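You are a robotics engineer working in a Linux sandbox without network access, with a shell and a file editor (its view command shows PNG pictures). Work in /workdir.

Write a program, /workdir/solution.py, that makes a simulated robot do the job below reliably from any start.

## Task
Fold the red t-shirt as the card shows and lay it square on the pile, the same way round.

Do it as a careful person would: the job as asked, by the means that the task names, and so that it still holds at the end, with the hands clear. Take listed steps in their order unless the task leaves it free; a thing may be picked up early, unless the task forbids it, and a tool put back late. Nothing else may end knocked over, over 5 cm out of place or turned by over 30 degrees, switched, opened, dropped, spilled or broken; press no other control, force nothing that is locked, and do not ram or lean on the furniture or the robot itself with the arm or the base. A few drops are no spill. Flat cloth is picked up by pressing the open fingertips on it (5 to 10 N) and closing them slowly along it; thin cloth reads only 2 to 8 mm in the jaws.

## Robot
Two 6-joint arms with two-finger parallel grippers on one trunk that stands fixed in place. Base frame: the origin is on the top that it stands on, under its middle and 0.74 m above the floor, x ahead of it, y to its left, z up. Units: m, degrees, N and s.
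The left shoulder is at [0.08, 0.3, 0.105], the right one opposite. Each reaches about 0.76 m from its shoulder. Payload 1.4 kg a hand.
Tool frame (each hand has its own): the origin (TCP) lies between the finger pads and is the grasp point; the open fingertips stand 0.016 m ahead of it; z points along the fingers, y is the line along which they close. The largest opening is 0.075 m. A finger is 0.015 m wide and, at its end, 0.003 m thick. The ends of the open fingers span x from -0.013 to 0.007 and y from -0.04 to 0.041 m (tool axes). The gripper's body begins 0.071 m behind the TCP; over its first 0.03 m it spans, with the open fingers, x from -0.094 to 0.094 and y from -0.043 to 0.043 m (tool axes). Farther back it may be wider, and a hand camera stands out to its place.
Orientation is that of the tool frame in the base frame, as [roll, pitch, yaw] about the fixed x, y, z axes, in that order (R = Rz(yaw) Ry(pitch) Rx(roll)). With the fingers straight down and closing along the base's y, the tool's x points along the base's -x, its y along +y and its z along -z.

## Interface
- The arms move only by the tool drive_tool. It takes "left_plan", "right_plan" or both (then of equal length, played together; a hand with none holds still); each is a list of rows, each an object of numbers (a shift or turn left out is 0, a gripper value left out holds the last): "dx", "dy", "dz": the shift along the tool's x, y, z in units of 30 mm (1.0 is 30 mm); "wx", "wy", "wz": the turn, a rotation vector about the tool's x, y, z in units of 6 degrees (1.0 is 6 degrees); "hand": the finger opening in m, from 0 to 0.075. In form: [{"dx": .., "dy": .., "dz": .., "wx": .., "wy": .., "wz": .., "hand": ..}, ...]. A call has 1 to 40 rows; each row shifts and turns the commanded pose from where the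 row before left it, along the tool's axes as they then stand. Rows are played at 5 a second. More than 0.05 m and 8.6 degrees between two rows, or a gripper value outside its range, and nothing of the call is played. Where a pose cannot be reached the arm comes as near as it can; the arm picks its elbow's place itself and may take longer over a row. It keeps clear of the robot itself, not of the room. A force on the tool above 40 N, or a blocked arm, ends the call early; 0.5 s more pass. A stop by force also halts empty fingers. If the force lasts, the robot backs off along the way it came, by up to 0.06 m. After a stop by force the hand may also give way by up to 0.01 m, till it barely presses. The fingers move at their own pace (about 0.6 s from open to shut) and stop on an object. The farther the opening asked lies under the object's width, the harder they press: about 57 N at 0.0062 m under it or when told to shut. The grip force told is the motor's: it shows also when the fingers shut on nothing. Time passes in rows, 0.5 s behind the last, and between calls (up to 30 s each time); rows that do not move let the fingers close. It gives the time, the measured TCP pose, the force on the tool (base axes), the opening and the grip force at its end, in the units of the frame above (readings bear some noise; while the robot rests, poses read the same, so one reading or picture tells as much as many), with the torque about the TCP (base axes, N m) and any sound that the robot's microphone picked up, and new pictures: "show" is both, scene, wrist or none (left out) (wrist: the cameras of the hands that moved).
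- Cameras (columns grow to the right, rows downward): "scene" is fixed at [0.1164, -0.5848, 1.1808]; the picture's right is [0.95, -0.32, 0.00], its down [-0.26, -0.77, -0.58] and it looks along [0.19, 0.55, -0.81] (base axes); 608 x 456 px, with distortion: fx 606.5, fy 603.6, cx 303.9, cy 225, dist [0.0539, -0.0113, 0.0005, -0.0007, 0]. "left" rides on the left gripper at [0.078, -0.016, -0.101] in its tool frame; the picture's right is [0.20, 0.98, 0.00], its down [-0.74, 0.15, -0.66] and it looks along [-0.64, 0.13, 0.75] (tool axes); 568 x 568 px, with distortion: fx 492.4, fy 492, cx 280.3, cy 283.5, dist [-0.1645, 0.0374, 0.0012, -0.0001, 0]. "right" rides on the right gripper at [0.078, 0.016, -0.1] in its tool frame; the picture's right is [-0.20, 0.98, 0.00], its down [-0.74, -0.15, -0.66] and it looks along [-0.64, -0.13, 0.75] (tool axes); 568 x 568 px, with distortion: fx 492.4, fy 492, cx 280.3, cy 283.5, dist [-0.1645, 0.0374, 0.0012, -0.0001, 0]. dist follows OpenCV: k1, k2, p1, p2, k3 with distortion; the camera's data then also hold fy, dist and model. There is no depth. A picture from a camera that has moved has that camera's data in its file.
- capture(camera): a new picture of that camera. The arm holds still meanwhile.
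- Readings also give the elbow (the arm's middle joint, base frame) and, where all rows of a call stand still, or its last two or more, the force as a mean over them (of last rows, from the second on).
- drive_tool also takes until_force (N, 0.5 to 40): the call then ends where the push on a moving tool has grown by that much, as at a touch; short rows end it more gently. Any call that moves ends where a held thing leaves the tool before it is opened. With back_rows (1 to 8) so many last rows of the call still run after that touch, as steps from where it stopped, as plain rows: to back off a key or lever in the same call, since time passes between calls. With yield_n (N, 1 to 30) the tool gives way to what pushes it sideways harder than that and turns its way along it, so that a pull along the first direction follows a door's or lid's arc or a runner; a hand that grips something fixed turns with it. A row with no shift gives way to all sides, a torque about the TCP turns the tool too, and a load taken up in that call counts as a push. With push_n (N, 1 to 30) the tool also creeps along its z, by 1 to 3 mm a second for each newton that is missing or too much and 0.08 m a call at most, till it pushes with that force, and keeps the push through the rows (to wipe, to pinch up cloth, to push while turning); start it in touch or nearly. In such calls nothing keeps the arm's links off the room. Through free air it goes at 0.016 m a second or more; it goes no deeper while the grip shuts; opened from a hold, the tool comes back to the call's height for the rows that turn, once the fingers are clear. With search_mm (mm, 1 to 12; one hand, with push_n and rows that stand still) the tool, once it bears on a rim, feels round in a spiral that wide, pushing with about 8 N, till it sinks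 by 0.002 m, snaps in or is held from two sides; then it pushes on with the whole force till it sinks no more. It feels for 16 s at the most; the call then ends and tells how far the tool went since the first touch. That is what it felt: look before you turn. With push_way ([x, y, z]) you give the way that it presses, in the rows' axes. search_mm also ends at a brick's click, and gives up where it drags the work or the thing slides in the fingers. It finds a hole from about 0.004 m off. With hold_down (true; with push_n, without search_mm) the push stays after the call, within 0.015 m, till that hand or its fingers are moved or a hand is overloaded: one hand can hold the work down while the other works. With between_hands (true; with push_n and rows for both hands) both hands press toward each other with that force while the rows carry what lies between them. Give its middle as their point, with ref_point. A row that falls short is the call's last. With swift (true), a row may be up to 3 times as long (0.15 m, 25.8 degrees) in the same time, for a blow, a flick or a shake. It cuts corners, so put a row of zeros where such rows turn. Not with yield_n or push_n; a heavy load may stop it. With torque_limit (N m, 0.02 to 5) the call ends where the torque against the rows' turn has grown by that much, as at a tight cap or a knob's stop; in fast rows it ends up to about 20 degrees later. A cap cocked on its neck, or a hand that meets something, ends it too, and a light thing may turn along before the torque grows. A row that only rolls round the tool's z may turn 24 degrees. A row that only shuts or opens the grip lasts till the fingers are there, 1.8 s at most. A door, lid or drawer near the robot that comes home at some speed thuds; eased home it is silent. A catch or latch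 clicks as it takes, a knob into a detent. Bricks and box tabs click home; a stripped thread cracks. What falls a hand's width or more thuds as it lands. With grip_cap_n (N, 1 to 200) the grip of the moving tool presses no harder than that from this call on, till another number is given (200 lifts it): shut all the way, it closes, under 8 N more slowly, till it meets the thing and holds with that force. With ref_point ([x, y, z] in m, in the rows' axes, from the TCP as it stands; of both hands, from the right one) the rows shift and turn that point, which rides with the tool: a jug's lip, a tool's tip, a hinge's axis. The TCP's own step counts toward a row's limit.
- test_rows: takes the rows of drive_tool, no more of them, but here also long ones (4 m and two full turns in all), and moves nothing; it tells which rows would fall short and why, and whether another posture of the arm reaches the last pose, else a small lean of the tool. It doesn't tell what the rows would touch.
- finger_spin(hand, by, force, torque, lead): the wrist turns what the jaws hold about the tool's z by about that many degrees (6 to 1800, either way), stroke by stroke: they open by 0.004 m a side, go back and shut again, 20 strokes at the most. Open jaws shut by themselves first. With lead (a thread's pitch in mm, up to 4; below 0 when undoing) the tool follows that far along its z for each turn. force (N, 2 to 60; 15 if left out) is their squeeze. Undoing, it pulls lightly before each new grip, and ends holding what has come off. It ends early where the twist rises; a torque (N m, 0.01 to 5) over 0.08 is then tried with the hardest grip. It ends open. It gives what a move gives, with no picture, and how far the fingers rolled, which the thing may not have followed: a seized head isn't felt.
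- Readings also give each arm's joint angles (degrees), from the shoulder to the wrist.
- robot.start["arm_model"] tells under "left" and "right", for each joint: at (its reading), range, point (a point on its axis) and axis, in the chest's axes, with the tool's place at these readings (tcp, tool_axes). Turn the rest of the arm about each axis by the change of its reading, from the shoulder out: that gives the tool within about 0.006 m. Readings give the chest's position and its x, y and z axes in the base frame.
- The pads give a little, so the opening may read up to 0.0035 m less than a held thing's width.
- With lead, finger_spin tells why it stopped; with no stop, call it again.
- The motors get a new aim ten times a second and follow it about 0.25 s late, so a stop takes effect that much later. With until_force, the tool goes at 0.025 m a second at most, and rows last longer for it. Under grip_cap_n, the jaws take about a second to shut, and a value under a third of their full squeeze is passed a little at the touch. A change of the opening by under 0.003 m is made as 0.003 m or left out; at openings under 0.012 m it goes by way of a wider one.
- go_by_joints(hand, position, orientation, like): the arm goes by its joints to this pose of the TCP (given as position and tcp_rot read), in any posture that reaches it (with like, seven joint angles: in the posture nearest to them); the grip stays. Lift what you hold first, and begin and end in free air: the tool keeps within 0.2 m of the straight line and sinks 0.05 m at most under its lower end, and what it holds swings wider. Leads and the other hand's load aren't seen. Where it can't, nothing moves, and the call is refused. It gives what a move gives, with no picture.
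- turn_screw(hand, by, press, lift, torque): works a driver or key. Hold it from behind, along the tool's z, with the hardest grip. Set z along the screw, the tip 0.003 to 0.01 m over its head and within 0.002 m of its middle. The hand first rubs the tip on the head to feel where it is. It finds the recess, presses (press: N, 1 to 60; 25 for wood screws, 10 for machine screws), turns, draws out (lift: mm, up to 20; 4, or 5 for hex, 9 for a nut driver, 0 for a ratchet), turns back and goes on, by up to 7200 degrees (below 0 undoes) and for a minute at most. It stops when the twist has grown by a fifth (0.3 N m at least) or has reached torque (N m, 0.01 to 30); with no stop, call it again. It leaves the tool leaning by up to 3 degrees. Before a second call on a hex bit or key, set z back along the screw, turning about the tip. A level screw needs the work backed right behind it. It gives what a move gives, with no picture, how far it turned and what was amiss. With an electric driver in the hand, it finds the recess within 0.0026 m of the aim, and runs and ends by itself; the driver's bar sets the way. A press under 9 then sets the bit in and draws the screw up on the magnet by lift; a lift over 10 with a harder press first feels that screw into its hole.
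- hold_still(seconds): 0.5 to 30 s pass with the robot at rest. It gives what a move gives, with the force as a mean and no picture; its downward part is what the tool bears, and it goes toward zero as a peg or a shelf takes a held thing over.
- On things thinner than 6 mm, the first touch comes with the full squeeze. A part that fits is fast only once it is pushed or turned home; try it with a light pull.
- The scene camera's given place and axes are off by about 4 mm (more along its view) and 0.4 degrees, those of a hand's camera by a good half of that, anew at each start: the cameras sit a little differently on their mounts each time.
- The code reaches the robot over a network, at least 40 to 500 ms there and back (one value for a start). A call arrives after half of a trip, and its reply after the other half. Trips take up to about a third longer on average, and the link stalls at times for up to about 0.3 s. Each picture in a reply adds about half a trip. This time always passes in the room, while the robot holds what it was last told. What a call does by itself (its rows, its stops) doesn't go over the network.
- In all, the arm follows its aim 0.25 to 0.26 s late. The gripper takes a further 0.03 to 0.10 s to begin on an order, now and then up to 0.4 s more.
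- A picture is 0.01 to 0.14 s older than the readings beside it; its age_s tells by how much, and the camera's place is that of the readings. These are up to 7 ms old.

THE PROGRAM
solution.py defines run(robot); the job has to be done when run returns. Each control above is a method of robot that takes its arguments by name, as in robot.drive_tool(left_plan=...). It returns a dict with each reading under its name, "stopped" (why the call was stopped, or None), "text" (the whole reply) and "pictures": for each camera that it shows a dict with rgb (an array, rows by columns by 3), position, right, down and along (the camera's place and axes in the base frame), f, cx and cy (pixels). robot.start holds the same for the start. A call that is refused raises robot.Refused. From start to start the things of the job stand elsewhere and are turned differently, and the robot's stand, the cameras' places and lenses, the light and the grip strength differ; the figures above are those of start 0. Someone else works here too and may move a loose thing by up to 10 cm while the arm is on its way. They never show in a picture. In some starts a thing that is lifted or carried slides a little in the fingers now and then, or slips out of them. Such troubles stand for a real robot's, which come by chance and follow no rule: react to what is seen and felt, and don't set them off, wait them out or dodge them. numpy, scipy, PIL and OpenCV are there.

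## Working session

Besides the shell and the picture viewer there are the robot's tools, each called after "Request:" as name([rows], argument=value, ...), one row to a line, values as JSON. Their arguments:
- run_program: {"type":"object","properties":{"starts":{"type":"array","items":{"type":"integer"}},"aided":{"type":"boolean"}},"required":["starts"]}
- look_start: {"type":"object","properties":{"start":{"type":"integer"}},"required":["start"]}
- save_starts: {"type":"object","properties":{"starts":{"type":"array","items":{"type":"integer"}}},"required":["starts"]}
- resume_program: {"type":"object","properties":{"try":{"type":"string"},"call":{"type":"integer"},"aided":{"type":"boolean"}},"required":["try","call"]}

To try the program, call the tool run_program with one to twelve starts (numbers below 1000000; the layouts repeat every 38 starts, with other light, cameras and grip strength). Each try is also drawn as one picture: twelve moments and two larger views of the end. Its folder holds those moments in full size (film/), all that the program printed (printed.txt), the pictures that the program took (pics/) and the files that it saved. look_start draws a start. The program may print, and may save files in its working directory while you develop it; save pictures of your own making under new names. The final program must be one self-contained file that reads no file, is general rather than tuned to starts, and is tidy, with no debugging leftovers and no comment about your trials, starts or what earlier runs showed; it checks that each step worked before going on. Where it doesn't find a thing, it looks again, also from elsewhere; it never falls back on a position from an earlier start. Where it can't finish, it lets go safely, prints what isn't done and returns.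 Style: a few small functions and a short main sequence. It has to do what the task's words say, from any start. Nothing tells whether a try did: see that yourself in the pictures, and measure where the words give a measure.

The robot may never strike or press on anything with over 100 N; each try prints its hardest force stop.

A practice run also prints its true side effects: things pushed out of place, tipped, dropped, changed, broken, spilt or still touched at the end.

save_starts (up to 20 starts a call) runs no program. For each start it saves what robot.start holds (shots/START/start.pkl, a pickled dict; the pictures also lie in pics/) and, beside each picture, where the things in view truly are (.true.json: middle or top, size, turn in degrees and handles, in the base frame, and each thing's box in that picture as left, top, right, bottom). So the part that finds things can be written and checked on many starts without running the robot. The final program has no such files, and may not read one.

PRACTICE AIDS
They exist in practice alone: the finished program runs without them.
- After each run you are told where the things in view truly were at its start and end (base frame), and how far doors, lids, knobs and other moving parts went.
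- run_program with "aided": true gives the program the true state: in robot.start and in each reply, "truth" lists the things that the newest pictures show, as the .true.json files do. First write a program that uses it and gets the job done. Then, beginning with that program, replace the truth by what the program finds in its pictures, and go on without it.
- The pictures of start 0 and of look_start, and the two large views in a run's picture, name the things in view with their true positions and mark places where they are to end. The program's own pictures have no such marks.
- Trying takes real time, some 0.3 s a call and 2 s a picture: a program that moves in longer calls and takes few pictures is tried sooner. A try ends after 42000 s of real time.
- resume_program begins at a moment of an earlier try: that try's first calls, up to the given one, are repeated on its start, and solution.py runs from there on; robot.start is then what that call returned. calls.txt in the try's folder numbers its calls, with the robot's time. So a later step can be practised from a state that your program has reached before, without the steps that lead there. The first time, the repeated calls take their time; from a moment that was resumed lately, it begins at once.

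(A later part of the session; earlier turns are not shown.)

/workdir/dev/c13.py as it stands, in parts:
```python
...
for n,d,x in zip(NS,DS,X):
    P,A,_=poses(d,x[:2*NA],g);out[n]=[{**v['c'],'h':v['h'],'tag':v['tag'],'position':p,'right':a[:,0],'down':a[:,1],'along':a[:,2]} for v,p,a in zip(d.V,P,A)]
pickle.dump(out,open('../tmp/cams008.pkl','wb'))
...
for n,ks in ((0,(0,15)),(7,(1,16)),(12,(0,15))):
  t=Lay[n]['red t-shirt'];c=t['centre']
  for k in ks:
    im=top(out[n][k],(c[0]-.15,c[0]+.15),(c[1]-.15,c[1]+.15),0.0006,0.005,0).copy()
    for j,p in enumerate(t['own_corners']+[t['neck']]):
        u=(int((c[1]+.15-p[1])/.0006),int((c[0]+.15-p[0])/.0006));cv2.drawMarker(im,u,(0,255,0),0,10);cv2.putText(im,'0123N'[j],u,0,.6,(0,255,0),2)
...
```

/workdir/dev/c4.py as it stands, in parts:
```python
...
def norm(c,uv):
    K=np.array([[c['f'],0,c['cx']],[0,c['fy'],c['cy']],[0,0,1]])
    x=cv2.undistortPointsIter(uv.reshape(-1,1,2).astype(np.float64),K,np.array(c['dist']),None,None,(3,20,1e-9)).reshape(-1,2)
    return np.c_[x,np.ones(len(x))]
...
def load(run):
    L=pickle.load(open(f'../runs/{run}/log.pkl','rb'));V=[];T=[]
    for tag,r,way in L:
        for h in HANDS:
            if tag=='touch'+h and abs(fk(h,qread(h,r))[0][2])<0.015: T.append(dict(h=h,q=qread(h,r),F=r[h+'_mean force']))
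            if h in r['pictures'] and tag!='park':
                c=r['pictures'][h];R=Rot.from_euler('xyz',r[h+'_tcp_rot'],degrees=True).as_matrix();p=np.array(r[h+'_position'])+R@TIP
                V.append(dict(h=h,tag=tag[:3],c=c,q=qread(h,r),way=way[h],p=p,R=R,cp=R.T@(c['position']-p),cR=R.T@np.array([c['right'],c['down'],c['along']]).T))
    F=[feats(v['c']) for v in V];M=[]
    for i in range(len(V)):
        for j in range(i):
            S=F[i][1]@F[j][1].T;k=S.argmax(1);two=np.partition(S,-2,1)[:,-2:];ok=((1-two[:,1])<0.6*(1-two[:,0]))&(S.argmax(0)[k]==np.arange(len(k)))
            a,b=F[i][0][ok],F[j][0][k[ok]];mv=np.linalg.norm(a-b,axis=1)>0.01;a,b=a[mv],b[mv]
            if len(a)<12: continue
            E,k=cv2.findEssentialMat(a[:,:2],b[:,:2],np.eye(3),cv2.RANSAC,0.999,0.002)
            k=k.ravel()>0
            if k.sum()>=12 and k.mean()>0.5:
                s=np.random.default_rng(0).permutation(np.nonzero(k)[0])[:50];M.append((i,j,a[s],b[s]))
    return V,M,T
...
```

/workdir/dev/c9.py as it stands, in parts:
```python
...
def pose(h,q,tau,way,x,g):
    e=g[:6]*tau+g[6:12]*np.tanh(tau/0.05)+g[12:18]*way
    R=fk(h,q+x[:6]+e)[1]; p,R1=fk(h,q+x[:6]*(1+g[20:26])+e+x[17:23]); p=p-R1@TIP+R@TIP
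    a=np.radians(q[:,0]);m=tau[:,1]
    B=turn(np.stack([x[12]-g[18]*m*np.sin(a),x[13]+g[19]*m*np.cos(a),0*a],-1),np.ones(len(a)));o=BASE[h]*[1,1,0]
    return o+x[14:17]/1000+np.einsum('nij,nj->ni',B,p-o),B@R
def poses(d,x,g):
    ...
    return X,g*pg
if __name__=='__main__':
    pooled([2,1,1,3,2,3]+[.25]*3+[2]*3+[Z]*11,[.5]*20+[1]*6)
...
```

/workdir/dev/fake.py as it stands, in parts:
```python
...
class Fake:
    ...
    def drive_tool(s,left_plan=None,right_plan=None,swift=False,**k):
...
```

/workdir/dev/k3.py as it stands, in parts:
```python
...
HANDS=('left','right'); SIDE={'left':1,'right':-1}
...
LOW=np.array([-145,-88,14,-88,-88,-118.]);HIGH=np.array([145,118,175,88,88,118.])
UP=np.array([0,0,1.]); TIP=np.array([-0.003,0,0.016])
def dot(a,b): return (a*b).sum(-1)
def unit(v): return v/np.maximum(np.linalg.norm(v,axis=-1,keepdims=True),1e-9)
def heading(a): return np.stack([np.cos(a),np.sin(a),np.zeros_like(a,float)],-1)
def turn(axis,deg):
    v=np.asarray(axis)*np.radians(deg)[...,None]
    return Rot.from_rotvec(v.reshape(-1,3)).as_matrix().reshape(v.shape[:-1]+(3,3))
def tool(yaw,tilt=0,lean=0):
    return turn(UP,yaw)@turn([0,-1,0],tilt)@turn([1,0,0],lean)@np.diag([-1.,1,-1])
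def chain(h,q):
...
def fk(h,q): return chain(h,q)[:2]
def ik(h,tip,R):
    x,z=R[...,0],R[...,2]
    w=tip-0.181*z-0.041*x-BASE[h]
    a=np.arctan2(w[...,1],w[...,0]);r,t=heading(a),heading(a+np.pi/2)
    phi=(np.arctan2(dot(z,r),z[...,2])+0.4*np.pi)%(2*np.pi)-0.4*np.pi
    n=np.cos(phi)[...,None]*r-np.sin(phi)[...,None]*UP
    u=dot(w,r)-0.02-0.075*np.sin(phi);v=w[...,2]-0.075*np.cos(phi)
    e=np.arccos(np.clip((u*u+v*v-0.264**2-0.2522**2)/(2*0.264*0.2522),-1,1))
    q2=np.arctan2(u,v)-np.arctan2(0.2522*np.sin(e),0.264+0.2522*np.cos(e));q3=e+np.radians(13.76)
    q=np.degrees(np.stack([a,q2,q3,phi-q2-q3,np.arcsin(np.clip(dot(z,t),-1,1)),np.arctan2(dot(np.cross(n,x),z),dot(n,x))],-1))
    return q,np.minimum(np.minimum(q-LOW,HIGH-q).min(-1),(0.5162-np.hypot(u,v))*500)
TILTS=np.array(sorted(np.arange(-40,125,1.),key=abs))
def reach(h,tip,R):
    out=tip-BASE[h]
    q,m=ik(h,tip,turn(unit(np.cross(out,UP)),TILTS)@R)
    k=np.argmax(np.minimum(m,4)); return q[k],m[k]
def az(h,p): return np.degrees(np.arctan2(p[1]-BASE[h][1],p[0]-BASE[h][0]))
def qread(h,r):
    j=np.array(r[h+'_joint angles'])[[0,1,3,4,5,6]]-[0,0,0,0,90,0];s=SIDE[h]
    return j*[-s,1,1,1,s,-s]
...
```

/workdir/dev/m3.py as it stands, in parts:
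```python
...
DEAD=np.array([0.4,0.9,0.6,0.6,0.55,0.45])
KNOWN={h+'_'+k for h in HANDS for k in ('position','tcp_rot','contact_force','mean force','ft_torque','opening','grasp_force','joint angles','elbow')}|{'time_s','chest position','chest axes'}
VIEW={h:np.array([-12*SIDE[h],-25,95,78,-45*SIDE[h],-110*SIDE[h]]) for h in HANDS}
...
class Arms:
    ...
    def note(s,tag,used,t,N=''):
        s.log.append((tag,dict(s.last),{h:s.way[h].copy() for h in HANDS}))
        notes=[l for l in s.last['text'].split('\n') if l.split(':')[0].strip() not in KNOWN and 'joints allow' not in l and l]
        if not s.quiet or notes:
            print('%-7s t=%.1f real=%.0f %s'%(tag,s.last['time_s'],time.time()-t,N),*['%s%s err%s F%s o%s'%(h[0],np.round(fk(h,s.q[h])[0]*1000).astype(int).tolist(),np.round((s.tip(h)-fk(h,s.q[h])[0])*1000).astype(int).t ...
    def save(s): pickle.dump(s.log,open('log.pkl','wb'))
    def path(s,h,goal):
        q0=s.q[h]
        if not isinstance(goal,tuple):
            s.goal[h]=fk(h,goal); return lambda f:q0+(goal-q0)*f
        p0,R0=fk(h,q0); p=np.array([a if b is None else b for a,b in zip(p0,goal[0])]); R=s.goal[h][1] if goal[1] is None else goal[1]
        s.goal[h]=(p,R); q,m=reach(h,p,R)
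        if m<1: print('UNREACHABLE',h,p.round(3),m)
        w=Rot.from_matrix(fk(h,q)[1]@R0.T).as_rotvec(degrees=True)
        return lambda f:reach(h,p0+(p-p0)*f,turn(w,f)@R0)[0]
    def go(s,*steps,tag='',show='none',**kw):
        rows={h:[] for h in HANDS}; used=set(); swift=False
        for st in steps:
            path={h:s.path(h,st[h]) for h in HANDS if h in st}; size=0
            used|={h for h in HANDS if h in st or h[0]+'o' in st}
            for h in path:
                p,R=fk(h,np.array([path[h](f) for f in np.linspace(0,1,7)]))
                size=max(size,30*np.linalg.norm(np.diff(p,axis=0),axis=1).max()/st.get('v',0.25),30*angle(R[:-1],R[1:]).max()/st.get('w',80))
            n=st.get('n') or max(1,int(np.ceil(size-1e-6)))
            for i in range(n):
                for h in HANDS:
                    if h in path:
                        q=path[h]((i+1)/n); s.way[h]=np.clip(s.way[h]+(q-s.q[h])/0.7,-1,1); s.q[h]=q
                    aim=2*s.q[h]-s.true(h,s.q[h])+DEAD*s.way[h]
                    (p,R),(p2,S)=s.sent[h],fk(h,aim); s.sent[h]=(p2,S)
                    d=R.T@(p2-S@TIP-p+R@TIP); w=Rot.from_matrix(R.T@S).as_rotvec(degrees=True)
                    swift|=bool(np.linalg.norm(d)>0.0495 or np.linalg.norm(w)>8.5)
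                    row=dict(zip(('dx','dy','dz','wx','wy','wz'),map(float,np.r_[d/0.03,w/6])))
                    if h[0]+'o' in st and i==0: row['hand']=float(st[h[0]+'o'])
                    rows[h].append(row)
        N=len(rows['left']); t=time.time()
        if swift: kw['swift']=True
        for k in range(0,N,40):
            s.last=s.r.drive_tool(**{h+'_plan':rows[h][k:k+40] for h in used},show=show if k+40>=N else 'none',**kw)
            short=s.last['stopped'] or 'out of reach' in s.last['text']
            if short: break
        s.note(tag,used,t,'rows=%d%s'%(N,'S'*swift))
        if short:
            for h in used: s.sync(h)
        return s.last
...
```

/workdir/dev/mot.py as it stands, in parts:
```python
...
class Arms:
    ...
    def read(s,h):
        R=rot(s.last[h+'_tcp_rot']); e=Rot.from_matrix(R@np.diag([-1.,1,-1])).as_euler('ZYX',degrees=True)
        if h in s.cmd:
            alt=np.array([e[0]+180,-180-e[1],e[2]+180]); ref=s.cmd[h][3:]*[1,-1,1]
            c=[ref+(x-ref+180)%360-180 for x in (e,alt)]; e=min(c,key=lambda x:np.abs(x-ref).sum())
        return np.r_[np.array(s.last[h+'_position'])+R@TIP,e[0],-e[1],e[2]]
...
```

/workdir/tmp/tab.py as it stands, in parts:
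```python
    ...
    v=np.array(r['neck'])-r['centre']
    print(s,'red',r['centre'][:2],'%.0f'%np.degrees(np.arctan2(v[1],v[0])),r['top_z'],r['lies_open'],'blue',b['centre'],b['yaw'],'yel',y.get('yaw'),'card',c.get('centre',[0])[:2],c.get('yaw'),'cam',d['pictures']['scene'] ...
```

View /workdir/tmp/t.png

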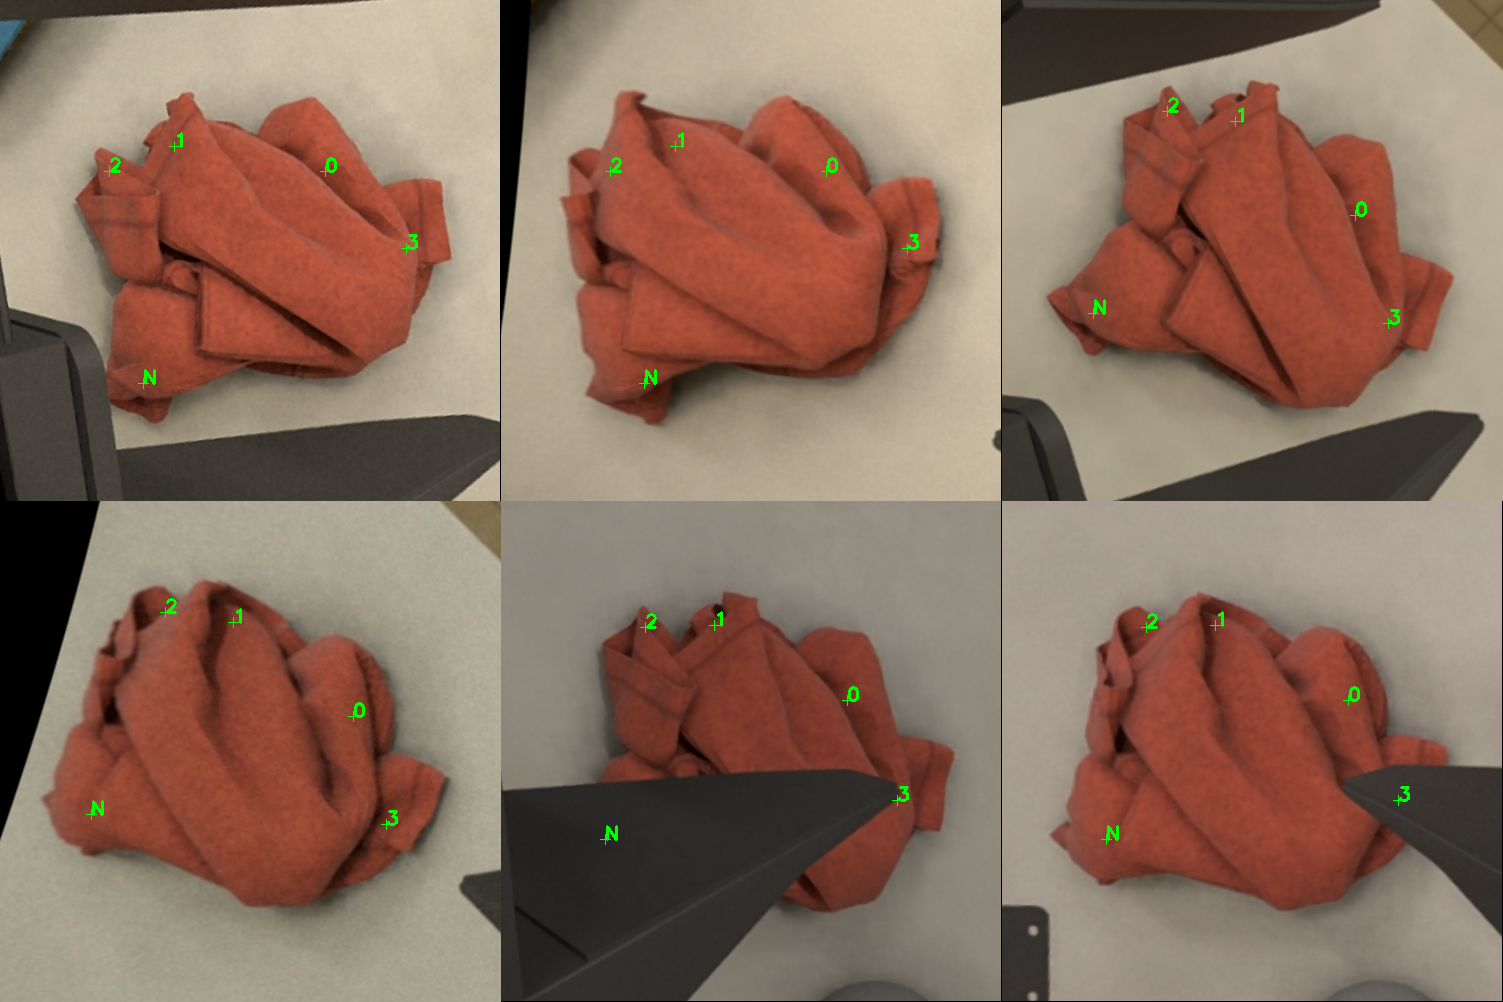

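```bash
cd /workdir/dev; cat > lib.py <<'E'
from k3 import *
import os,pickle
DEAD=np.array([0.4,0.9,0.6,0.6,0.55,0.45]); PLAY=np.array([0.14,0.03,0.03,0.05,0.07,0.11]); STIFF=np.array([80,80,80,30,10,10.])
KNOWN={h+'_'+k for h in HANDS for k in ('position','tcp_rot','contact_force','mean force','ft_torque','opening','grasp_force','joint angles','elbow')}|{'time_s','chest position','chest axes'}
def mirror(h,q): g=SIDE[h]; return np.array(q,float)*[g,1,1,1,g,g]
VIEWS=[[-12,-25,95,78,-45,-110],[-5,-5,85,72,-45,-110],[-19,3,85,66,-27,-80],[0,-15,83,78,-59,-100]]
PARK={h:np.array([0,-35,110,75,0,0.]) for h in HANDS}
def thing(r,n='red t-shirt'): return next((t for t in r['truth'] if t['name']==n),None)
def start_no(): return int(os.getcwd().split('start')[-1].split('_')[0])
def angle(R,S): return np.degrees(Rot.from_matrix(np.swapaxes(R,-1,-2)@S).magnitude())
def bearing(v): return np.degrees(np.arctan2(v[1],v[0]))
def levers(h,q,back=0.):
    p,R,(s,e,f,w,n,t)=chain(h,q);z=R[...,2];c=p-back*z
    return np.stack([dot(np.cross(c-o,-UP),a) for o,a in ((s,UP),(s,t),(e,t),(f,t),(w,-n),(w,z))],-1)
def sag(h,q):
    p,R,(s,e,f,w,n,t)=chain(h,q);c=w+0.06*R[...,2];d=np.zeros(q.shape)
    L=lambda o,a:dot(np.cross(c-o,-UP),a)
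    d[...,1]=1.8*L(s,t)*np.sin(np.radians(q[...,0]))**2;d[...,3]=3.6*L(f,t);d[...,4]=-10.8*L(w,n)
    return d
PRIOR=np.array([.5,.15,.15,3,2,3]+[.25]*3+[.0015]*3+[.008,.008,1e-5])
def posed(h,q,x): p,R=fk(h,q+x[:6]+sag(h,q)); return p+x[12:],R
def rays(c,uv):
    K=np.array([[c['f'],0,c['cx']],[0,c['fy'],c['cy']],[0,0,1]])
    x=cv2.undistortPointsIter(uv.reshape(-1,1,2).astype(np.float64),K,np.array(c['dist']),None,None,(3,20,1e-9)).reshape(-1,2)
    return np.c_[x,np.ones(len(x))]
def fingers(rgb):
    lab=cv2.connectedComponents((cv2.blur(rgb,(5,5)).max(2)<70).astype(np.uint8))[1]
    return cv2.dilate(np.isin(lab,[k for k in set(lab[-1]) if k]).astype(np.uint8),np.ones((15,15)))
def feats(c):
    g=cv2.createCLAHE(3,(6,6)).apply(cv2.GaussianBlur(c['rgb'][...,0],(0,0),0.8))
    k,d=cv2.SIFT_create(1500,contrastThreshold=0.012).detectAndCompute(g,255*(1-fingers(c['rgb'])))
    return rays(c,np.array([a.pt for a in k])),np.sqrt(d/d.sum(1,keepdims=True))
def matches(V):
    F=[feats(v) for v in V];M=[]
    for i in range(len(V)):
        for j in range(i):
            S=F[i][1]@F[j][1].T;k=S.argmax(1);two=np.partition(S,-2,1)[:,-2:];ok=((1-two[:,1])<0.6*(1-two[:,0]))&(S.argmax(0)[k]==np.arange(len(k)))
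            a,b=F[i][0][ok],F[j][0][k[ok]];mv=np.linalg.norm(a-b,axis=1)>0.01;a,b=a[mv],b[mv]
            if len(a)<12: continue
            k=cv2.findEssentialMat(a[:,:2],b[:,:2],np.eye(3),cv2.RANSAC,0.999,0.002)[1].ravel()>0
            if k.sum()>=12 and k.mean()>0.5: M+=[(i,j,a[s],b[s]) for s in np.random.default_rng(0).permutation(np.nonzero(k)[0])[:50]]
    return [np.array(x) for x in zip(*M)]
def place(v,x):
    p,R=posed(v['hand'],v['q'],x); return p+R@(v['mount']+x[9:12]),R@v['axes']@turn(x[6:9],1)
def fit(V):
    I,J,a,b=matches(V)
    def res(y):
        x=dict(zip(HANDS,y.reshape(2,-1)*PRIOR));P,A=map(np.array,zip(*[place(v,x[v['hand']]) for v in V]))
        t=unit(P[J]-P[I]);u=np.einsum('nij,nj->ni',A[I],a);w=np.einsum('nij,nj->ni',A[J],b);na,nb=np.cross(t,u),np.cross(t,w)
        return dot(na,w)/np.sqrt(dot(na,na)+dot(nb,nb)+1e-4)*490
    y=np.zeros(2*len(PRIOR));E=np.eye(len(y))
    for it in range(10):
        r=res(y);w=0.4/np.sqrt(1+(r/max(0.5,8/2**it))**2);D=np.array([(res(y+1e-3*e)-r)*w/1e-3 for e in E])
        y-=np.linalg.solve(D@D.T+E,D@(r*w)+y)
    print('fit',len(r),np.median(np.abs(r)).round(2))
    return dict(zip(HANDS,y.reshape(2,-1)*PRIOR))
class Arms:
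    def __init__(s,robot):
        s.r=robot; s.last=robot.start; s.q={}; s.sent={}; s.way={}; s.goal={}; s.log=[]; s.quiet=False; s.x={h:np.zeros(15) for h in HANDS}; s.push={h:0 for h in HANDS}
        for h in HANDS: s.sync(h)
    def state(s): return {k:pickle.loads(pickle.dumps(getattr(s,k))) for k in ('q','sent','way','goal','x','push')}
    def meas(s,h): return qread(h,s.last)-PLAY*s.way[h]
    def tip(s,h): return posed(h,s.meas(h),s.x[h])[0]
    def aim(s,h): return posed(h,s.q[h],s.x[h])
    def sync(s,h):
        s.q[h]=qread(h,s.last); s.sent[h]=fk(h,s.q[h]); s.way[h]=np.zeros(6); s.goal[h]=s.aim(h); s.push[h]=0
    def solve(s,h,p,R):
        q,m=reach(h,p-s.x[h][12:],R,s.x[h][:6]); return q-s.x[h][:6]-sag(h,q),m
    def view(s,h):
        c=s.last['pictures'][h]; p,R=fk(h,qread(h,s.last))
        return s.placed({**c,'hand':h,'q':s.meas(h),'mount':R.T@(c['position']-p),'axes':R.T@np.array([c['right'],c['down'],c['along']]).T})
    def placed(s,v):
        p,A=place(v,s.x[v['hand']]); return {**v,'position':p,'right':A[:,0],'down':A[:,1],'along':A[:,2]}
    def note(s,tag,used,t,N=''):
        r=dict(s.last); r['pictures']={h:s.view(h) if h in HANDS else c for h,c in r['pictures'].items()}; s.log.append((tag,r,s.state()))
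        notes=[l for l in s.last['text'].split('\n') if l.split(':')[0].strip() not in KNOWN and 'joints allow' not in l and 'stops so far' not in l and l]
        if not s.quiet or notes:
            print('%d %-7s t=%.1f real=%.0f %s'%(len(s.log),tag,s.last['time_s'],time.time()-t,N),*['%s%s e%s F%s o%s'%(h[0],np.round(s.aim(h)[0]*1000).astype(int).tolist(),np.round((s.tip(h)-s.aim(h)[0])*1000).astype(int).tolist(),np.round(s.last[h+'_contact_force']).astype(int).tolist(),s.last[h+'_opening']) for h in sorted(used)],*[n[:200] for n in notes],flush=True)
    def save(s): pickle.dump(s.log,open('log.pkl','wb'))
    def path(s,h,goal):
        q0=s.q[h]
        if not isinstance(goal,tuple):
            s.goal[h]=posed(h,goal,s.x[h]); return lambda f:q0+(goal-q0)*f
        p0,R0=s.aim(h); p=np.array([a if b is None else b for a,b in zip(p0,goal[0])]); R=s.goal[h][1] if goal[1] is None else goal[1]
        s.goal[h]=(p,R); q,m=s.solve(h,p,R)
        if m<1: print('UNREACHABLE',h,p.round(3),m)
        w=Rot.from_matrix(posed(h,q,s.x[h])[1]@R0.T).as_rotvec(degrees=True)
        return lambda f:s.solve(h,p0+(p-p0)*f,turn(w,f)@R0)[0]
    def go(s,*steps,tag='',show='none',**kw):
        rows={h:[] for h in HANDS}; used=set(); swift=False
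        for st in steps:
            path={h:s.path(h,st[h]) for h in HANDS if h in st}; size=0
            used|={h for h in HANDS if h in st or h[0]+'o' in st}
            for h in path:
                p,R=fk(h,np.array([path[h](f) for f in np.linspace(0,1,7)]))
                size=max(size,30*np.linalg.norm(np.diff(p,axis=0),axis=1).max()/st.get('v',0.25),30*angle(R[:-1],R[1:]).max()/st.get('w',80))
            n=st.get('n') or max(1,int(np.ceil(size-1e-6)))
            for i in range(n):
                for h in HANDS:
                    if h in path:
                        q=path[h]((i+1)/n); s.way[h]=np.clip(s.way[h]+(q-s.q[h])/0.7,-1,1); s.q[h]=q; s.push[h]+=(st.get('press',0)-s.push[h])/(n-i)
                    aim=s.q[h]+DEAD*s.way[h]+np.degrees(s.push[h]*levers(h,s.q[h])/STIFF)
                    (p,R),(p2,S)=s.sent[h],fk(h,aim); s.sent[h]=(p2,S)
                    d=R.T@(p2-S@TIP-p+R@TIP); w=Rot.from_matrix(R.T@S).as_rotvec(degrees=True)
                    swift|=bool(np.linalg.norm(d)>0.0495 or np.linalg.norm(w)>8.5)
                    row=dict(zip(('dx','dy','dz','wx','wy','wz'),map(float,np.r_[d/0.03,w/6])))
                    if h[0]+'o' in st and i==0: row['hand']=float(st[h[0]+'o'])
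                    rows[h].append(row)
        N=len(rows['left']); t=time.time()
        if swift: kw['swift']=True
        for k in range(0,N,40):
            s.last=s.r.drive_tool(**{h+'_plan':rows[h][k:k+40] for h in used},show=show if k+40>=N else 'none',**kw)
            short=s.last['stopped'] or 'out of reach' in s.last['text']
            if short: break
        s.note(tag,used,t,'rows=%d%s'%(N,'S'*swift))
        if short:
            for h in used: s.sync(h)
        return s.last
def calibrate(A,c):
    V=[];A.quiet=True
    for h in HANDS:
        g=SIDE[h];Q=[mirror(h,q) for q in VIEWS]
        for da,z,d,tl in ((-70,.2,.07,0),(-35,.15,.08,-10),(0,.2,.10,0),(35,.15,.08,-10),(70,.2,.07,0),(30,.2,.15,20),(-30,.2,.15,20)):
            p=c*[1,1,0]-d*heading(np.radians(az(h,c)+g*da))+UP*z
            p[0]=max(p[0],0.19); p[1]=g*np.clip(g*p[1],-0.15,0.27)
            Q.append(reach(h,p,tool(az(h,p)+np.clip(bearing(c-p)-az(h,p),-80,80),tl))[0])
        for q in Q: A.go({h:q},tag='cal',show='wrist');V.append(A.view(h))
        A.go({h:PARK[h]},tag='park')
    A.x=fit(V);A.quiet=False
    return [A.placed(v) for v in V]
E
python3 - <<'E'
import re
s=open('/workdir/dev/k3.py').read()
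s=s.replace("def reach(h,tip,R):","def reach(h,tip,R,off=0):").replace("    k=np.argmax(np.minimum(m,4))","    m=np.minimum(m+1,np.minimum(q-off-LOW,HIGH-q+off).min(-1)) if np.ndim(off) else m\n    k=np.argmax(np.minimum(m,4))")
s=s.replace("def ik(h,tip,R):","def ik(h,tip,R,off=0):").replace("np.minimum(q-LOW,HIGH-q).min(-1),(0.5162","np.minimum(q-off-LOW,HIGH-q+off).min(-1),(0.5162").replace("@R)\n    m=np.minimum(m+1,np.minimum(q-off-LOW,HIGH-q+off).min(-1)) if np.ndim(off) else m\n","@R,off)\n")
open('/workdir/dev/k3.py','w').write(s)
E
grep -n "def reach" -A5 k3.py
python3 - <<'E'
import sys;sys.path.insert(0,'/workdir/dev')
from lib import *
q=np.array([20,30,70,50,20,30.]);print(levers('left',q)); print([(fk('left',q)[0][2]-fk('left',q+np.degrees(1e-4)*e)[0][2])/1e-4 for e in np.eye(6)])
E
```

```text
37:def reach(h,tip,R,off=0):
38-    out=tip-BASE[h]
39-    q,m=ik(h,tip,turn(unit(np.cross(out,UP)),TILTS)@R,off)
40-    k=np.argmax(np.minimum(m,4)); return q[k],m[k]
41-def az(h,p): return np.degrees(np.arctan2(p[1]-BASE[h][1],p[0]-BASE[h][0]))
42-def qread(h,r):
[ 0.          0.47194361  0.33994361  0.08828648 -0.07029471 -0.02076712]
[np.float64(0.0), np.float64(0.4719446745996003), np.float64(0.33993324328324137), np.float64(0.08827527902793841), np.float64(-0.07030177563954743), np.float64(-0.020767703445556673)]
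```

```bash
cd /workdir/dev; cat >> lib.py <<'E'
HAND=np.array([(0,y,-.016,.015) for y in(-.025,.025)]+[(-.007,y,-.056,.025) for y in(-.025,.025)]+[(x,y,-.101,.02) for x in(-.075,-.027,.023,.081) for y in(-.025,.025)]+[(.085,0,-.121,.03),(-.041,0,-.141,.035),(-.041,0,-.181,.035)])
RADII=np.r_[HAND[:,3],.04,.035,[.04]*5,.05,[.04]*4,.045]
def balls(h,q):
    p,R,(s,e,f,w,n,t)=chain(h,q)
    arm=[w-0.065*n,w-0.05*n+(f-w)*2/3]+[f+(e-f)*a for a in(0,.2,.4,.6,.8,1)]+[s+(e-s)*a for a in(.75,.5,.25,0)]+[BASE[h]-0.06*UP+0*s]
    return np.concatenate([p[...,None,:]+HAND[:,:3]@np.swapaxes(R,-1,-2),np.stack(arm,-2)],-2)
def gap(a,b): return (np.linalg.norm(a[...,:,None,:]-b[...,None,:,:],axis=-1)-RADII[:,None]-RADII).min((-1,-2))
def selfgap(b):
    pole=(np.hypot(b[...,0],b[...,1])-RADII-np.where(b[...,2]-RADII<0.06,0.05,0.02)).min(-1)
    own=(np.linalg.norm(b[...,:15,None,:]-b[...,None,-5:,:],axis=-1)-RADII[:15,None]-RADII[-5:]).min((-1,-2))
    return np.minimum(pole,own)
def grips(h,p,want,slack=45):
    d,t=np.meshgrid(np.arange(-slack,slack+1,7.5),np.arange(-42,43,6.));d=np.r_[d.ravel(),d.ravel()];t=np.r_[t.ravel(),t.ravel()]
    yaw=want+d+180*(np.arange(len(d))>=len(d)/2);R=tool(yaw,t);q,m=ik(h,p,R);q2,m2=ik(h,p+0.04*UP,R)
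    cost=(d/25)**2+(t/25)**2+(q[:,5]/100)**2;B=balls(h,q)
    k=np.argsort(cost);k=k[((m>9)&(m2>5)&(selfgap(B)>0.005))[k]]
    return R[k],B[k],cost[k]
def grip_pair(P,want,slack=45):
    (Ra,Ba,ca),(Rb,Bb,cb)=[[x[:60] for x in grips(h,P[h],want[h],slack)] for h in HANDS]
    c=ca[:,None]+cb+np.maximum(0.02-gap(Ba[:,None],Bb[None]),0)*400
    i,j=np.unravel_index(c.argmin(),c.shape);return dict(left=Ra[i],right=Rb[j])
def resume(robot,run):
    A=Arms(robot);L=pickle.load(open(f'/workdir/runs/{run}/log.pkl','rb'))
    e=min(L,key=lambda l:abs(l[1]['time_s']-robot.start['time_s']));print('resumed at',e[0],e[1]['time_s'],robot.start['time_s'])
    for k,v in e[2].items(): setattr(A,k,v)
    return A
E
cat > ex.py <<'E'
from lib import *
Z=lambda z:((None,None,z),None)
def other(h): return HANDS[h=='left']
def corners(A):
    for l in A.log[::-1]:
        t=thing(l[1]) if l[1].get('truth') and l[1]['pictures'] else None
        if t: print('   truth',*[np.round(np.array(x)*1000).astype(int).tolist() for x in t['own_corners']+[t['neck']]],t['lies_open'],t['top_z']); return np.array(t['own_corners']+[t['neck']]),np.array(t['centre'])
def pinch(A,P,R,op=0.05,force=6,over=0.12,show='none'):
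    A.go({**{h:(P[h]*[1,1,0]+over*UP,R[h]) for h in P},**{h[0]+'o':op for h in P}},{h:Z(P[h][2]+0.025) for h in P},{**{h:Z(P[h][2]+0.002) for h in P},'n':2},{**{h:Z(P[h][2]) for h in P},'n':1,'press':force},tag='down',show=show)
    A.go({h[0]+'o':0 for h in P},{**{h:Z(0.05) for h in P},'n':2},tag='close',show=show)
def drop(A,hs,op=0.05):
    return [{h[0]+'o':op for h in hs},{h:Z(0.12) for h in hs}]
def look(A):
    A.quiet=True
    A.go({**PARK,'lo':0.075,'ro':0.075},tag='park',show='scene')
    for h in HANDS:
        for q in VIEWS[:2]: A.go({h:mirror(h,q)},tag='view',show='wrist')
        A.go({h:PARK[h]},tag='park')
    A.quiet=False; A.save(); return corners(A)
def both(c,w,z,ang=0,**k):
    n=heading(np.radians(ang+90.));c=np.array([c[0],c[1],z])
    return {**{h:(c+SIDE[h]*w/2*n,tool(az(h,c+SIDE[h]*w/2*n))) for h in HANDS},**k}
def span(A): return np.linalg.norm(A.tip('left')-A.tip('right'))
def stretch(A,c,w,z,top):
    while True:
        A.go(both(c,w,z),tag='taut',show='scene');lag=w-span(A);print('   w',round(w,3),'lag',round(lag,3))
        if lag>0.016 or w>=top: return span(A)
        w+=0.035
E
cat > ../solution.py <<'E'
import sys; sys.path.insert(0,'/workdir/dev')
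from ex import *
def run(robot):
    A=Arms(robot); n=start_no(); T=pickle.load(open('/workdir/tmp/layouts.pkl','rb'))[n%38]['red t-shirt']
    c=np.array(T['centre']); C=np.array(T['own_corners']+[T['neck']])
    A.go({**PARK},tag='park'); calibrate(A,c)
    S=turn(UP,bearing(C[2]-C[3])-bearing([0.046,0.178]))
    tips={'c2':(C[2]+S@[-0.008,0.006,0],S@[.7,.7,0]),'c3':(C[3]+S@[0.012,-0.014,0],S@[.1,-1,0]),'n':(C[4]+S@[-0.005,0.006,0],S@[-.7,.7,0])}
    mode={34:'cuffs',11:'c2',18:'cuffs',3:'c2',49:'n',41:'n'}[n]; front=n%38 in(11,26,34)
    y0=-0.03 if front else 0.1
    if mode=='cuffs':
        a,b=sorted([tips['c2'],tips['c3']],key=lambda t:-t[0][1]);P=dict(left=a[0]*[1,1,0],right=b[0]*[1,1,0])
        pinch(A,P,grip_pair(P,dict(left=bearing(a[1]),right=bearing(b[1]))),op=0.045,show='wrist')
        A.go(both((0.3,y0),0.24,0.2),tag='lift')
        w=stretch(A,(0.38,y0),0.35,0.48,0.5)
    else:
        h='right' if front else 'left';o=other(h);p,u=tips[mode];p=p*[1,1,0]
        pinch(A,{h:p},{h:grips(h,p,bearing(u))[0][0]},op=0.045,show='wrist')
        F,H=(np.array([0.3,0.16,0]),np.array([0.3,-0.22,0])) if front else (np.array([0.24,-0.08,0]),np.array([0.3,0.27,0]))
        R=lambda p:tool(az(h,p))
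        A.go({h:((p+F)/2+0.3*UP,R(p))},{h:(F+0.58*UP,R(F))},tag='hang',show='scene');corners(A)
        A.go({h:(F+0.5*UP,R(F))},{h:(H+0.15*UP,R(H))},tag='line',show='scene')
        A.go({o:mirror(o,[-25,-30,100,78,-45,-110])},tag='view',show='wrist');C,c=corners(A)
        k=np.argmax(np.linalg.norm((C[:4]-H)[:,:2],axis=1));u=unit((C[k]-H)*[1,1,0]);p=C[k]*[1,1,0]
        A.go({o:PARK[o]})
        pinch(A,{o:p},{o:grips(o,p,bearing(u))[0][0]},show='wrist')
        A.go(both((0.3,y0),0.38,0.25),tag='lift')
        w=stretch(A,(0.38,y0),0.43,0.45,0.58)
    corners(A)
    A.go(both((0.48,y0),w-0.01,0.4),both((0.42,y0),w-0.01,0.32),both((0.17,y0-0.05),w-0.01,0.05),both((0.15,y0-0.05),w-0.01,0.012),tag='lay',show='scene')
    A.go(*drop(A,HANDS),tag='drop');look(A)
E
cat > fake.py <<'E'
# kinematic stand-in: python3 fake.py start
import sys,os,importlib.util; sys.path.insert(0,'/workdir/dev')
from lib import *
import lib
lib.fit=lambda V:{h:np.zeros(15) for h in HANDS}
class Refused(Exception): pass
class Fake:
    Refused=Refused
    def __init__(s,n):
        s.start=pickle.load(open(f'/workdir/shots/{n%38}/start.pkl','rb')); s.t=0
        s.p={h:(np.array(s.start[h+'_position']),Rot.from_euler('xyz',s.start[h+'_tcp_rot'],degrees=True).as_matrix()) for h in HANDS}; s.o={h:0.075 for h in HANDS}
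        s.T=list(pickle.load(open('/workdir/tmp/layouts.pkl','rb'))[n%38].values()); s.start['truth']=s.T
    def reply(s,txt='',pics=()):
        r=dict(time_s=s.t,stopped=None,text=txt,pictures={k:s.start['pictures'][k] for k in pics},truth=s.T)
        for h in HANDS:
            p,R=s.p[h];q,m=ik(h,p+R@TIP,R);g=SIDE[h];j=q*[-g,1,1,1,g,-g]+[0,0,0,0,90,0]
            r.update({h+'_joint angles':np.insert(j,2,0).tolist(),h+'_position':p.tolist(),h+'_contact_force':[0,0,0],h+'_opening':s.o[h]})
        return r
    def drive_tool(s,left_plan=None,right_plan=None,swift=False,show='none',**k):
        P={h:p for h,p in zip(HANDS,(left_plan,right_plan)) if p}; txt=set()
        for i in range(len(list(P.values())[0])):
            for h in P:
                w=P[h][i];p,R=s.p[h];d=np.array([w.get(a,0) for a in('dx','dy','dz')])*.03;a=np.array([w.get(a,0) for a in('wx','wy','wz')])*6.
                if np.linalg.norm(d)>0.05*(1+2*swift) or np.linalg.norm(a)>8.6*(1+2*swift): raise Refused(f'row {i} {h} {d} {a}')
                s.p[h]=(p+R@d,R@turn(a,1));s.o[h]=w.get('hand',s.o[h])
            B=[]
            for h in HANDS:
                q,m=ik(h,s.p[h][0]+s.p[h][1]@TIP,s.p[h][1]);B.append(balls(h,q))
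                if m<-0.5: txt.add(h+' LIMIT')
                if selfgap(B[-1])<0: txt.add(h+' SELF')
            if gap(*B)<0: txt.add('ARMS')
            s.t+=0.2
        s.t+=0.7
        return s.reply('\n'.join(txt),{'none':[],'scene':['scene'],'wrist':list(P),'both':list(P)+['scene']}[show])
if __name__=='__main__':
  for n in map(int,sys.argv[1:]):
    d=f'/tmp/fake/000_start{n}';os.makedirs(d,exist_ok=True);os.chdir(d)
    sp=importlib.util.spec_from_file_location('sol','/workdir/solution.py');m=importlib.util.module_from_spec(sp);sp.loader.exec_module(m)
    F=Fake(n);m.run(F);print('start',n,'time',F.t)
E
python3 fake.py 34 11 18 3 49 41 2>&1 | grep 'ARMS\|SELF\|LIMIT\|UNRE\|start\|rror\|line '
```

```text
35 lay     t=58.3 real=0 rows=15S l[150, 178, 12] e[-3, 0, -4] F[0, 0, 0] o0.0 r[150, -338, 12] e[0, -1, -1] F[0, 0, 0] o0.0 right SELF left SELF
36 drop    t=59.8 real=0 rows=4 l[150, 178, 120] e[-2, -2, 4] F[0, 0, 0] o0.05 r[150, -338, 120] e[-1, 0, 3] F[0, 0, 0] o0.05 left SELF right SELF
start 34 time 73.10000000000035
29 line    t=52.7 real=0 rows=13S r[300, -220, 150] e[-3, -4, -6] F[0, 0, 0] o0.0
32 down    t=60.4 real=0 rows=14S l[170, -88, 0] e[-4, 9, -23] F[0, 0, 0] o0.05 ARMS
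33 close   t=61.7 real=0 rows=3 l[170, -88, 50] e[-2, -1, 8] F[0, 0, 0] o0.0 ARMS
41 lay     t=73.7 real=0 rows=15S l[150, 219, 12] e[-1, -2, -1] F[0, 0, 0] o0.0 r[150, -379, 12] e[-1, -1, -1] F[0, 0, 0] o0.0 left SELF right SELF
42 drop    t=75.2 real=0 rows=4 l[150, 219, 120] e[-2, -1, 3] F[0, 0, 0] o0.05 r[150, -379, 120] e[-2, -1, 3] F[0, 0, 0] o0.05 left SELF right SELF
start 11 time 88.50000000000053
35 lay     t=57.3 real=0 rows=15S l[150, 308, 12] e[1, -1, -2] F[0, 0, 0] o0.0 r[150, -208, 12] e[0, 2, -1] F[0, 0, 0] o0.0 left SELF right SELF
36 drop    t=58.8 real=0 rows=4 l[150, 308, 120] e[-1, -2, 3] F[0, 0, 0] o0.05 r[150, -208, 120] e[-1, 1, 3] F[0, 0, 0] o0.05 left SELF right SELF
start 18 time 72.10000000000034
29 line    t=51.9 real=0 rows=13S l[300, 270, 150] e[-4, 3, -5] F[0, 0, 0] o0.0
41 lay     t=72.3 real=0 rows=15S l[150, 349, 12] e[0, 2, -1] F[0, 0, 0] o0.0 r[150, -249, 12] e[0, 1, -2] F[0, 0, 0] o0.0 left SELF right SELF
42 drop    t=73.8 real=0 rows=4 l[150, 349, 120] e[-1, 1, 3] F[0, 0, 0] o0.05 r[150, -249, 120] e[-1, 0, 3] F[0, 0, 0] o0.05 left SELF right SELF
start 3 time 86.9000000000005
29 line    t=52.1 real=0 rows=13S r[300, -220, 150] e[-3, -4, -6] F[0, 0, 0] o0.0
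32 down    t=59.8 real=0 rows=14S l[170, -88, 0] e[-4, 9, -23] F[0, 0, 0] o0.05 ARMS
33 close   t=61.1 real=0 rows=3 l[170, -88, 50] e[-2, -1, 8] F[0, 0, 0] o0.0 ARMS
41 lay     t=73.1 real=0 rows=15S l[150, 219, 12] e[-1, -2, -1] F[0, 0, 0] o0.0 r[150, -379, 12] e[-1, -1, -1] F[0, 0, 0] o0.0 left SELF right SELF
42 drop    t=74.6 real=0 rows=4 l[150, 219, 120] e[-2, -1, 3] F[0, 0, 0] o0.05 r[150, -379, 120] e[-2, -1, 3] F[0, 0, 0] o0.05 left SELF right SELF
start 49 time 87.90000000000052
29 line    t=51.7 real=0 rows=13S l[300, 270, 150] e[-4, 3, -5] F[0, 0, 0] o0.0
41 lay     t=72.1 real=0 rows=15S l[150, 349, 12] e[0, 2, -1] F[0, 0, 0] o0.0 r[150, -249, 12] e[0, 1, -2] F[0, 0, 0] o0.0 left SELF right SELF
42 drop    t=73.6 real=0 rows=4 l[150, 349, 120] e[-1, 1, 3] F[0, 0, 0] o0.05 r[150, -249, 120] e[-1, 0, 3] F[0, 0, 0] o0.05 left SELF right SELF
start 41 time 86.7000000000005
```

```bash
cd /workdir/dev; sed -i 's/both((0.17,y0-0.05),w-0.01,0.05),both((0.15,y0-0.05),w-0.01,0.012)/both((0.24,y0-0.03),w-0.01,0.07),both((0.22,y0-0.03),w-0.01,0.012)/; s/both((0.48,y0),w-0.01,0.4),both((0.42,y0),w-0.01,0.32)/both((0.5,y0),w-0.01,0.4),both((0.47,y0),w-0.01,0.32)/; s/y0=-0.03 if front else 0.1/y0=0.02 if front else 0.1/' ../solution.py; python3 fake.py 34 11 18 3 49 41 2>&1 | grep 'ARMS\|SELF\|LIMIT\|UNRE\|rror'
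```

```text
35 lay     t=58.1 real=0 rows=14S l[220, 248, 12] e[-1, -3, -1] F[0, 0, 0] o0.0 r[220, -268, 12] e[0, 2, 0] F[0, 0, 0] o0.0 right SELF left SELF
36 drop    t=59.6 real=0 rows=4 l[220, 248, 120] e[-1, -3, 4] F[0, 0, 0] o0.05 r[220, -268, 120] e[-1, 2, 4] F[0, 0, 0] o0.05 right SELF left SELF
32 down    t=60.4 real=0 rows=14S l[170, -88, 0] e[-4, 9, -23] F[0, 0, 0] o0.05 ARMS
33 close   t=61.7 real=0 rows=3 l[170, -88, 50] e[-2, -1, 8] F[0, 0, 0] o0.0 ARMS
41 lay     t=73.7 real=0 rows=14S l[220, 288, 12] e[0, -2, 0] F[0, 0, 0] o0.0 r[220, -308, 12] e[0, -1, -1] F[0, 0, 0] o0.0 right SELF left SELF
42 drop    t=75.2 real=0 rows=4 l[220, 288, 120] e[-1, -2, 4] F[0, 0, 0] o0.05 r[220, -308, 120] e[-1, -1, 4] F[0, 0, 0] o0.05 right SELF left SELF
35 lay     t=57.1 real=0 rows=14S l[220, 328, 12] e[0, -1, -1] F[0, 0, 0] o0.0 r[220, -188, 12] e[-1, 1, -2] F[0, 0, 0] o0.0 left SELF
36 drop    t=58.6 real=0 rows=4 l[220, 328, 120] e[-1, -1, 4] F[0, 0, 0] o0.05 r[220, -188, 120] e[-1, 1, 5] F[0, 0, 0] o0.05 left SELF
32 down    t=59.8 real=0 rows=14S l[170, -88, 0] e[-4, 9, -23] F[0, 0, 0] o0.05 ARMS
33 close   t=61.1 real=0 rows=3 l[170, -88, 50] e[-2, -1, 8] F[0, 0, 0] o0.0 ARMS
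41 lay     t=73.1 real=0 rows=14S l[220, 288, 12] e[0, -2, 0] F[0, 0, 0] o0.0 r[220, -308, 12] e[0, -1, -1] F[0, 0, 0] o0.0 right SELF left SELF
42 drop    t=74.6 real=0 rows=4 l[220, 288, 120] e[-1, -2, 4] F[0, 0, 0] o0.05 r[220, -308, 120] e[-1, -1, 4] F[0, 0, 0] o0.05 right SELF left SELF
```

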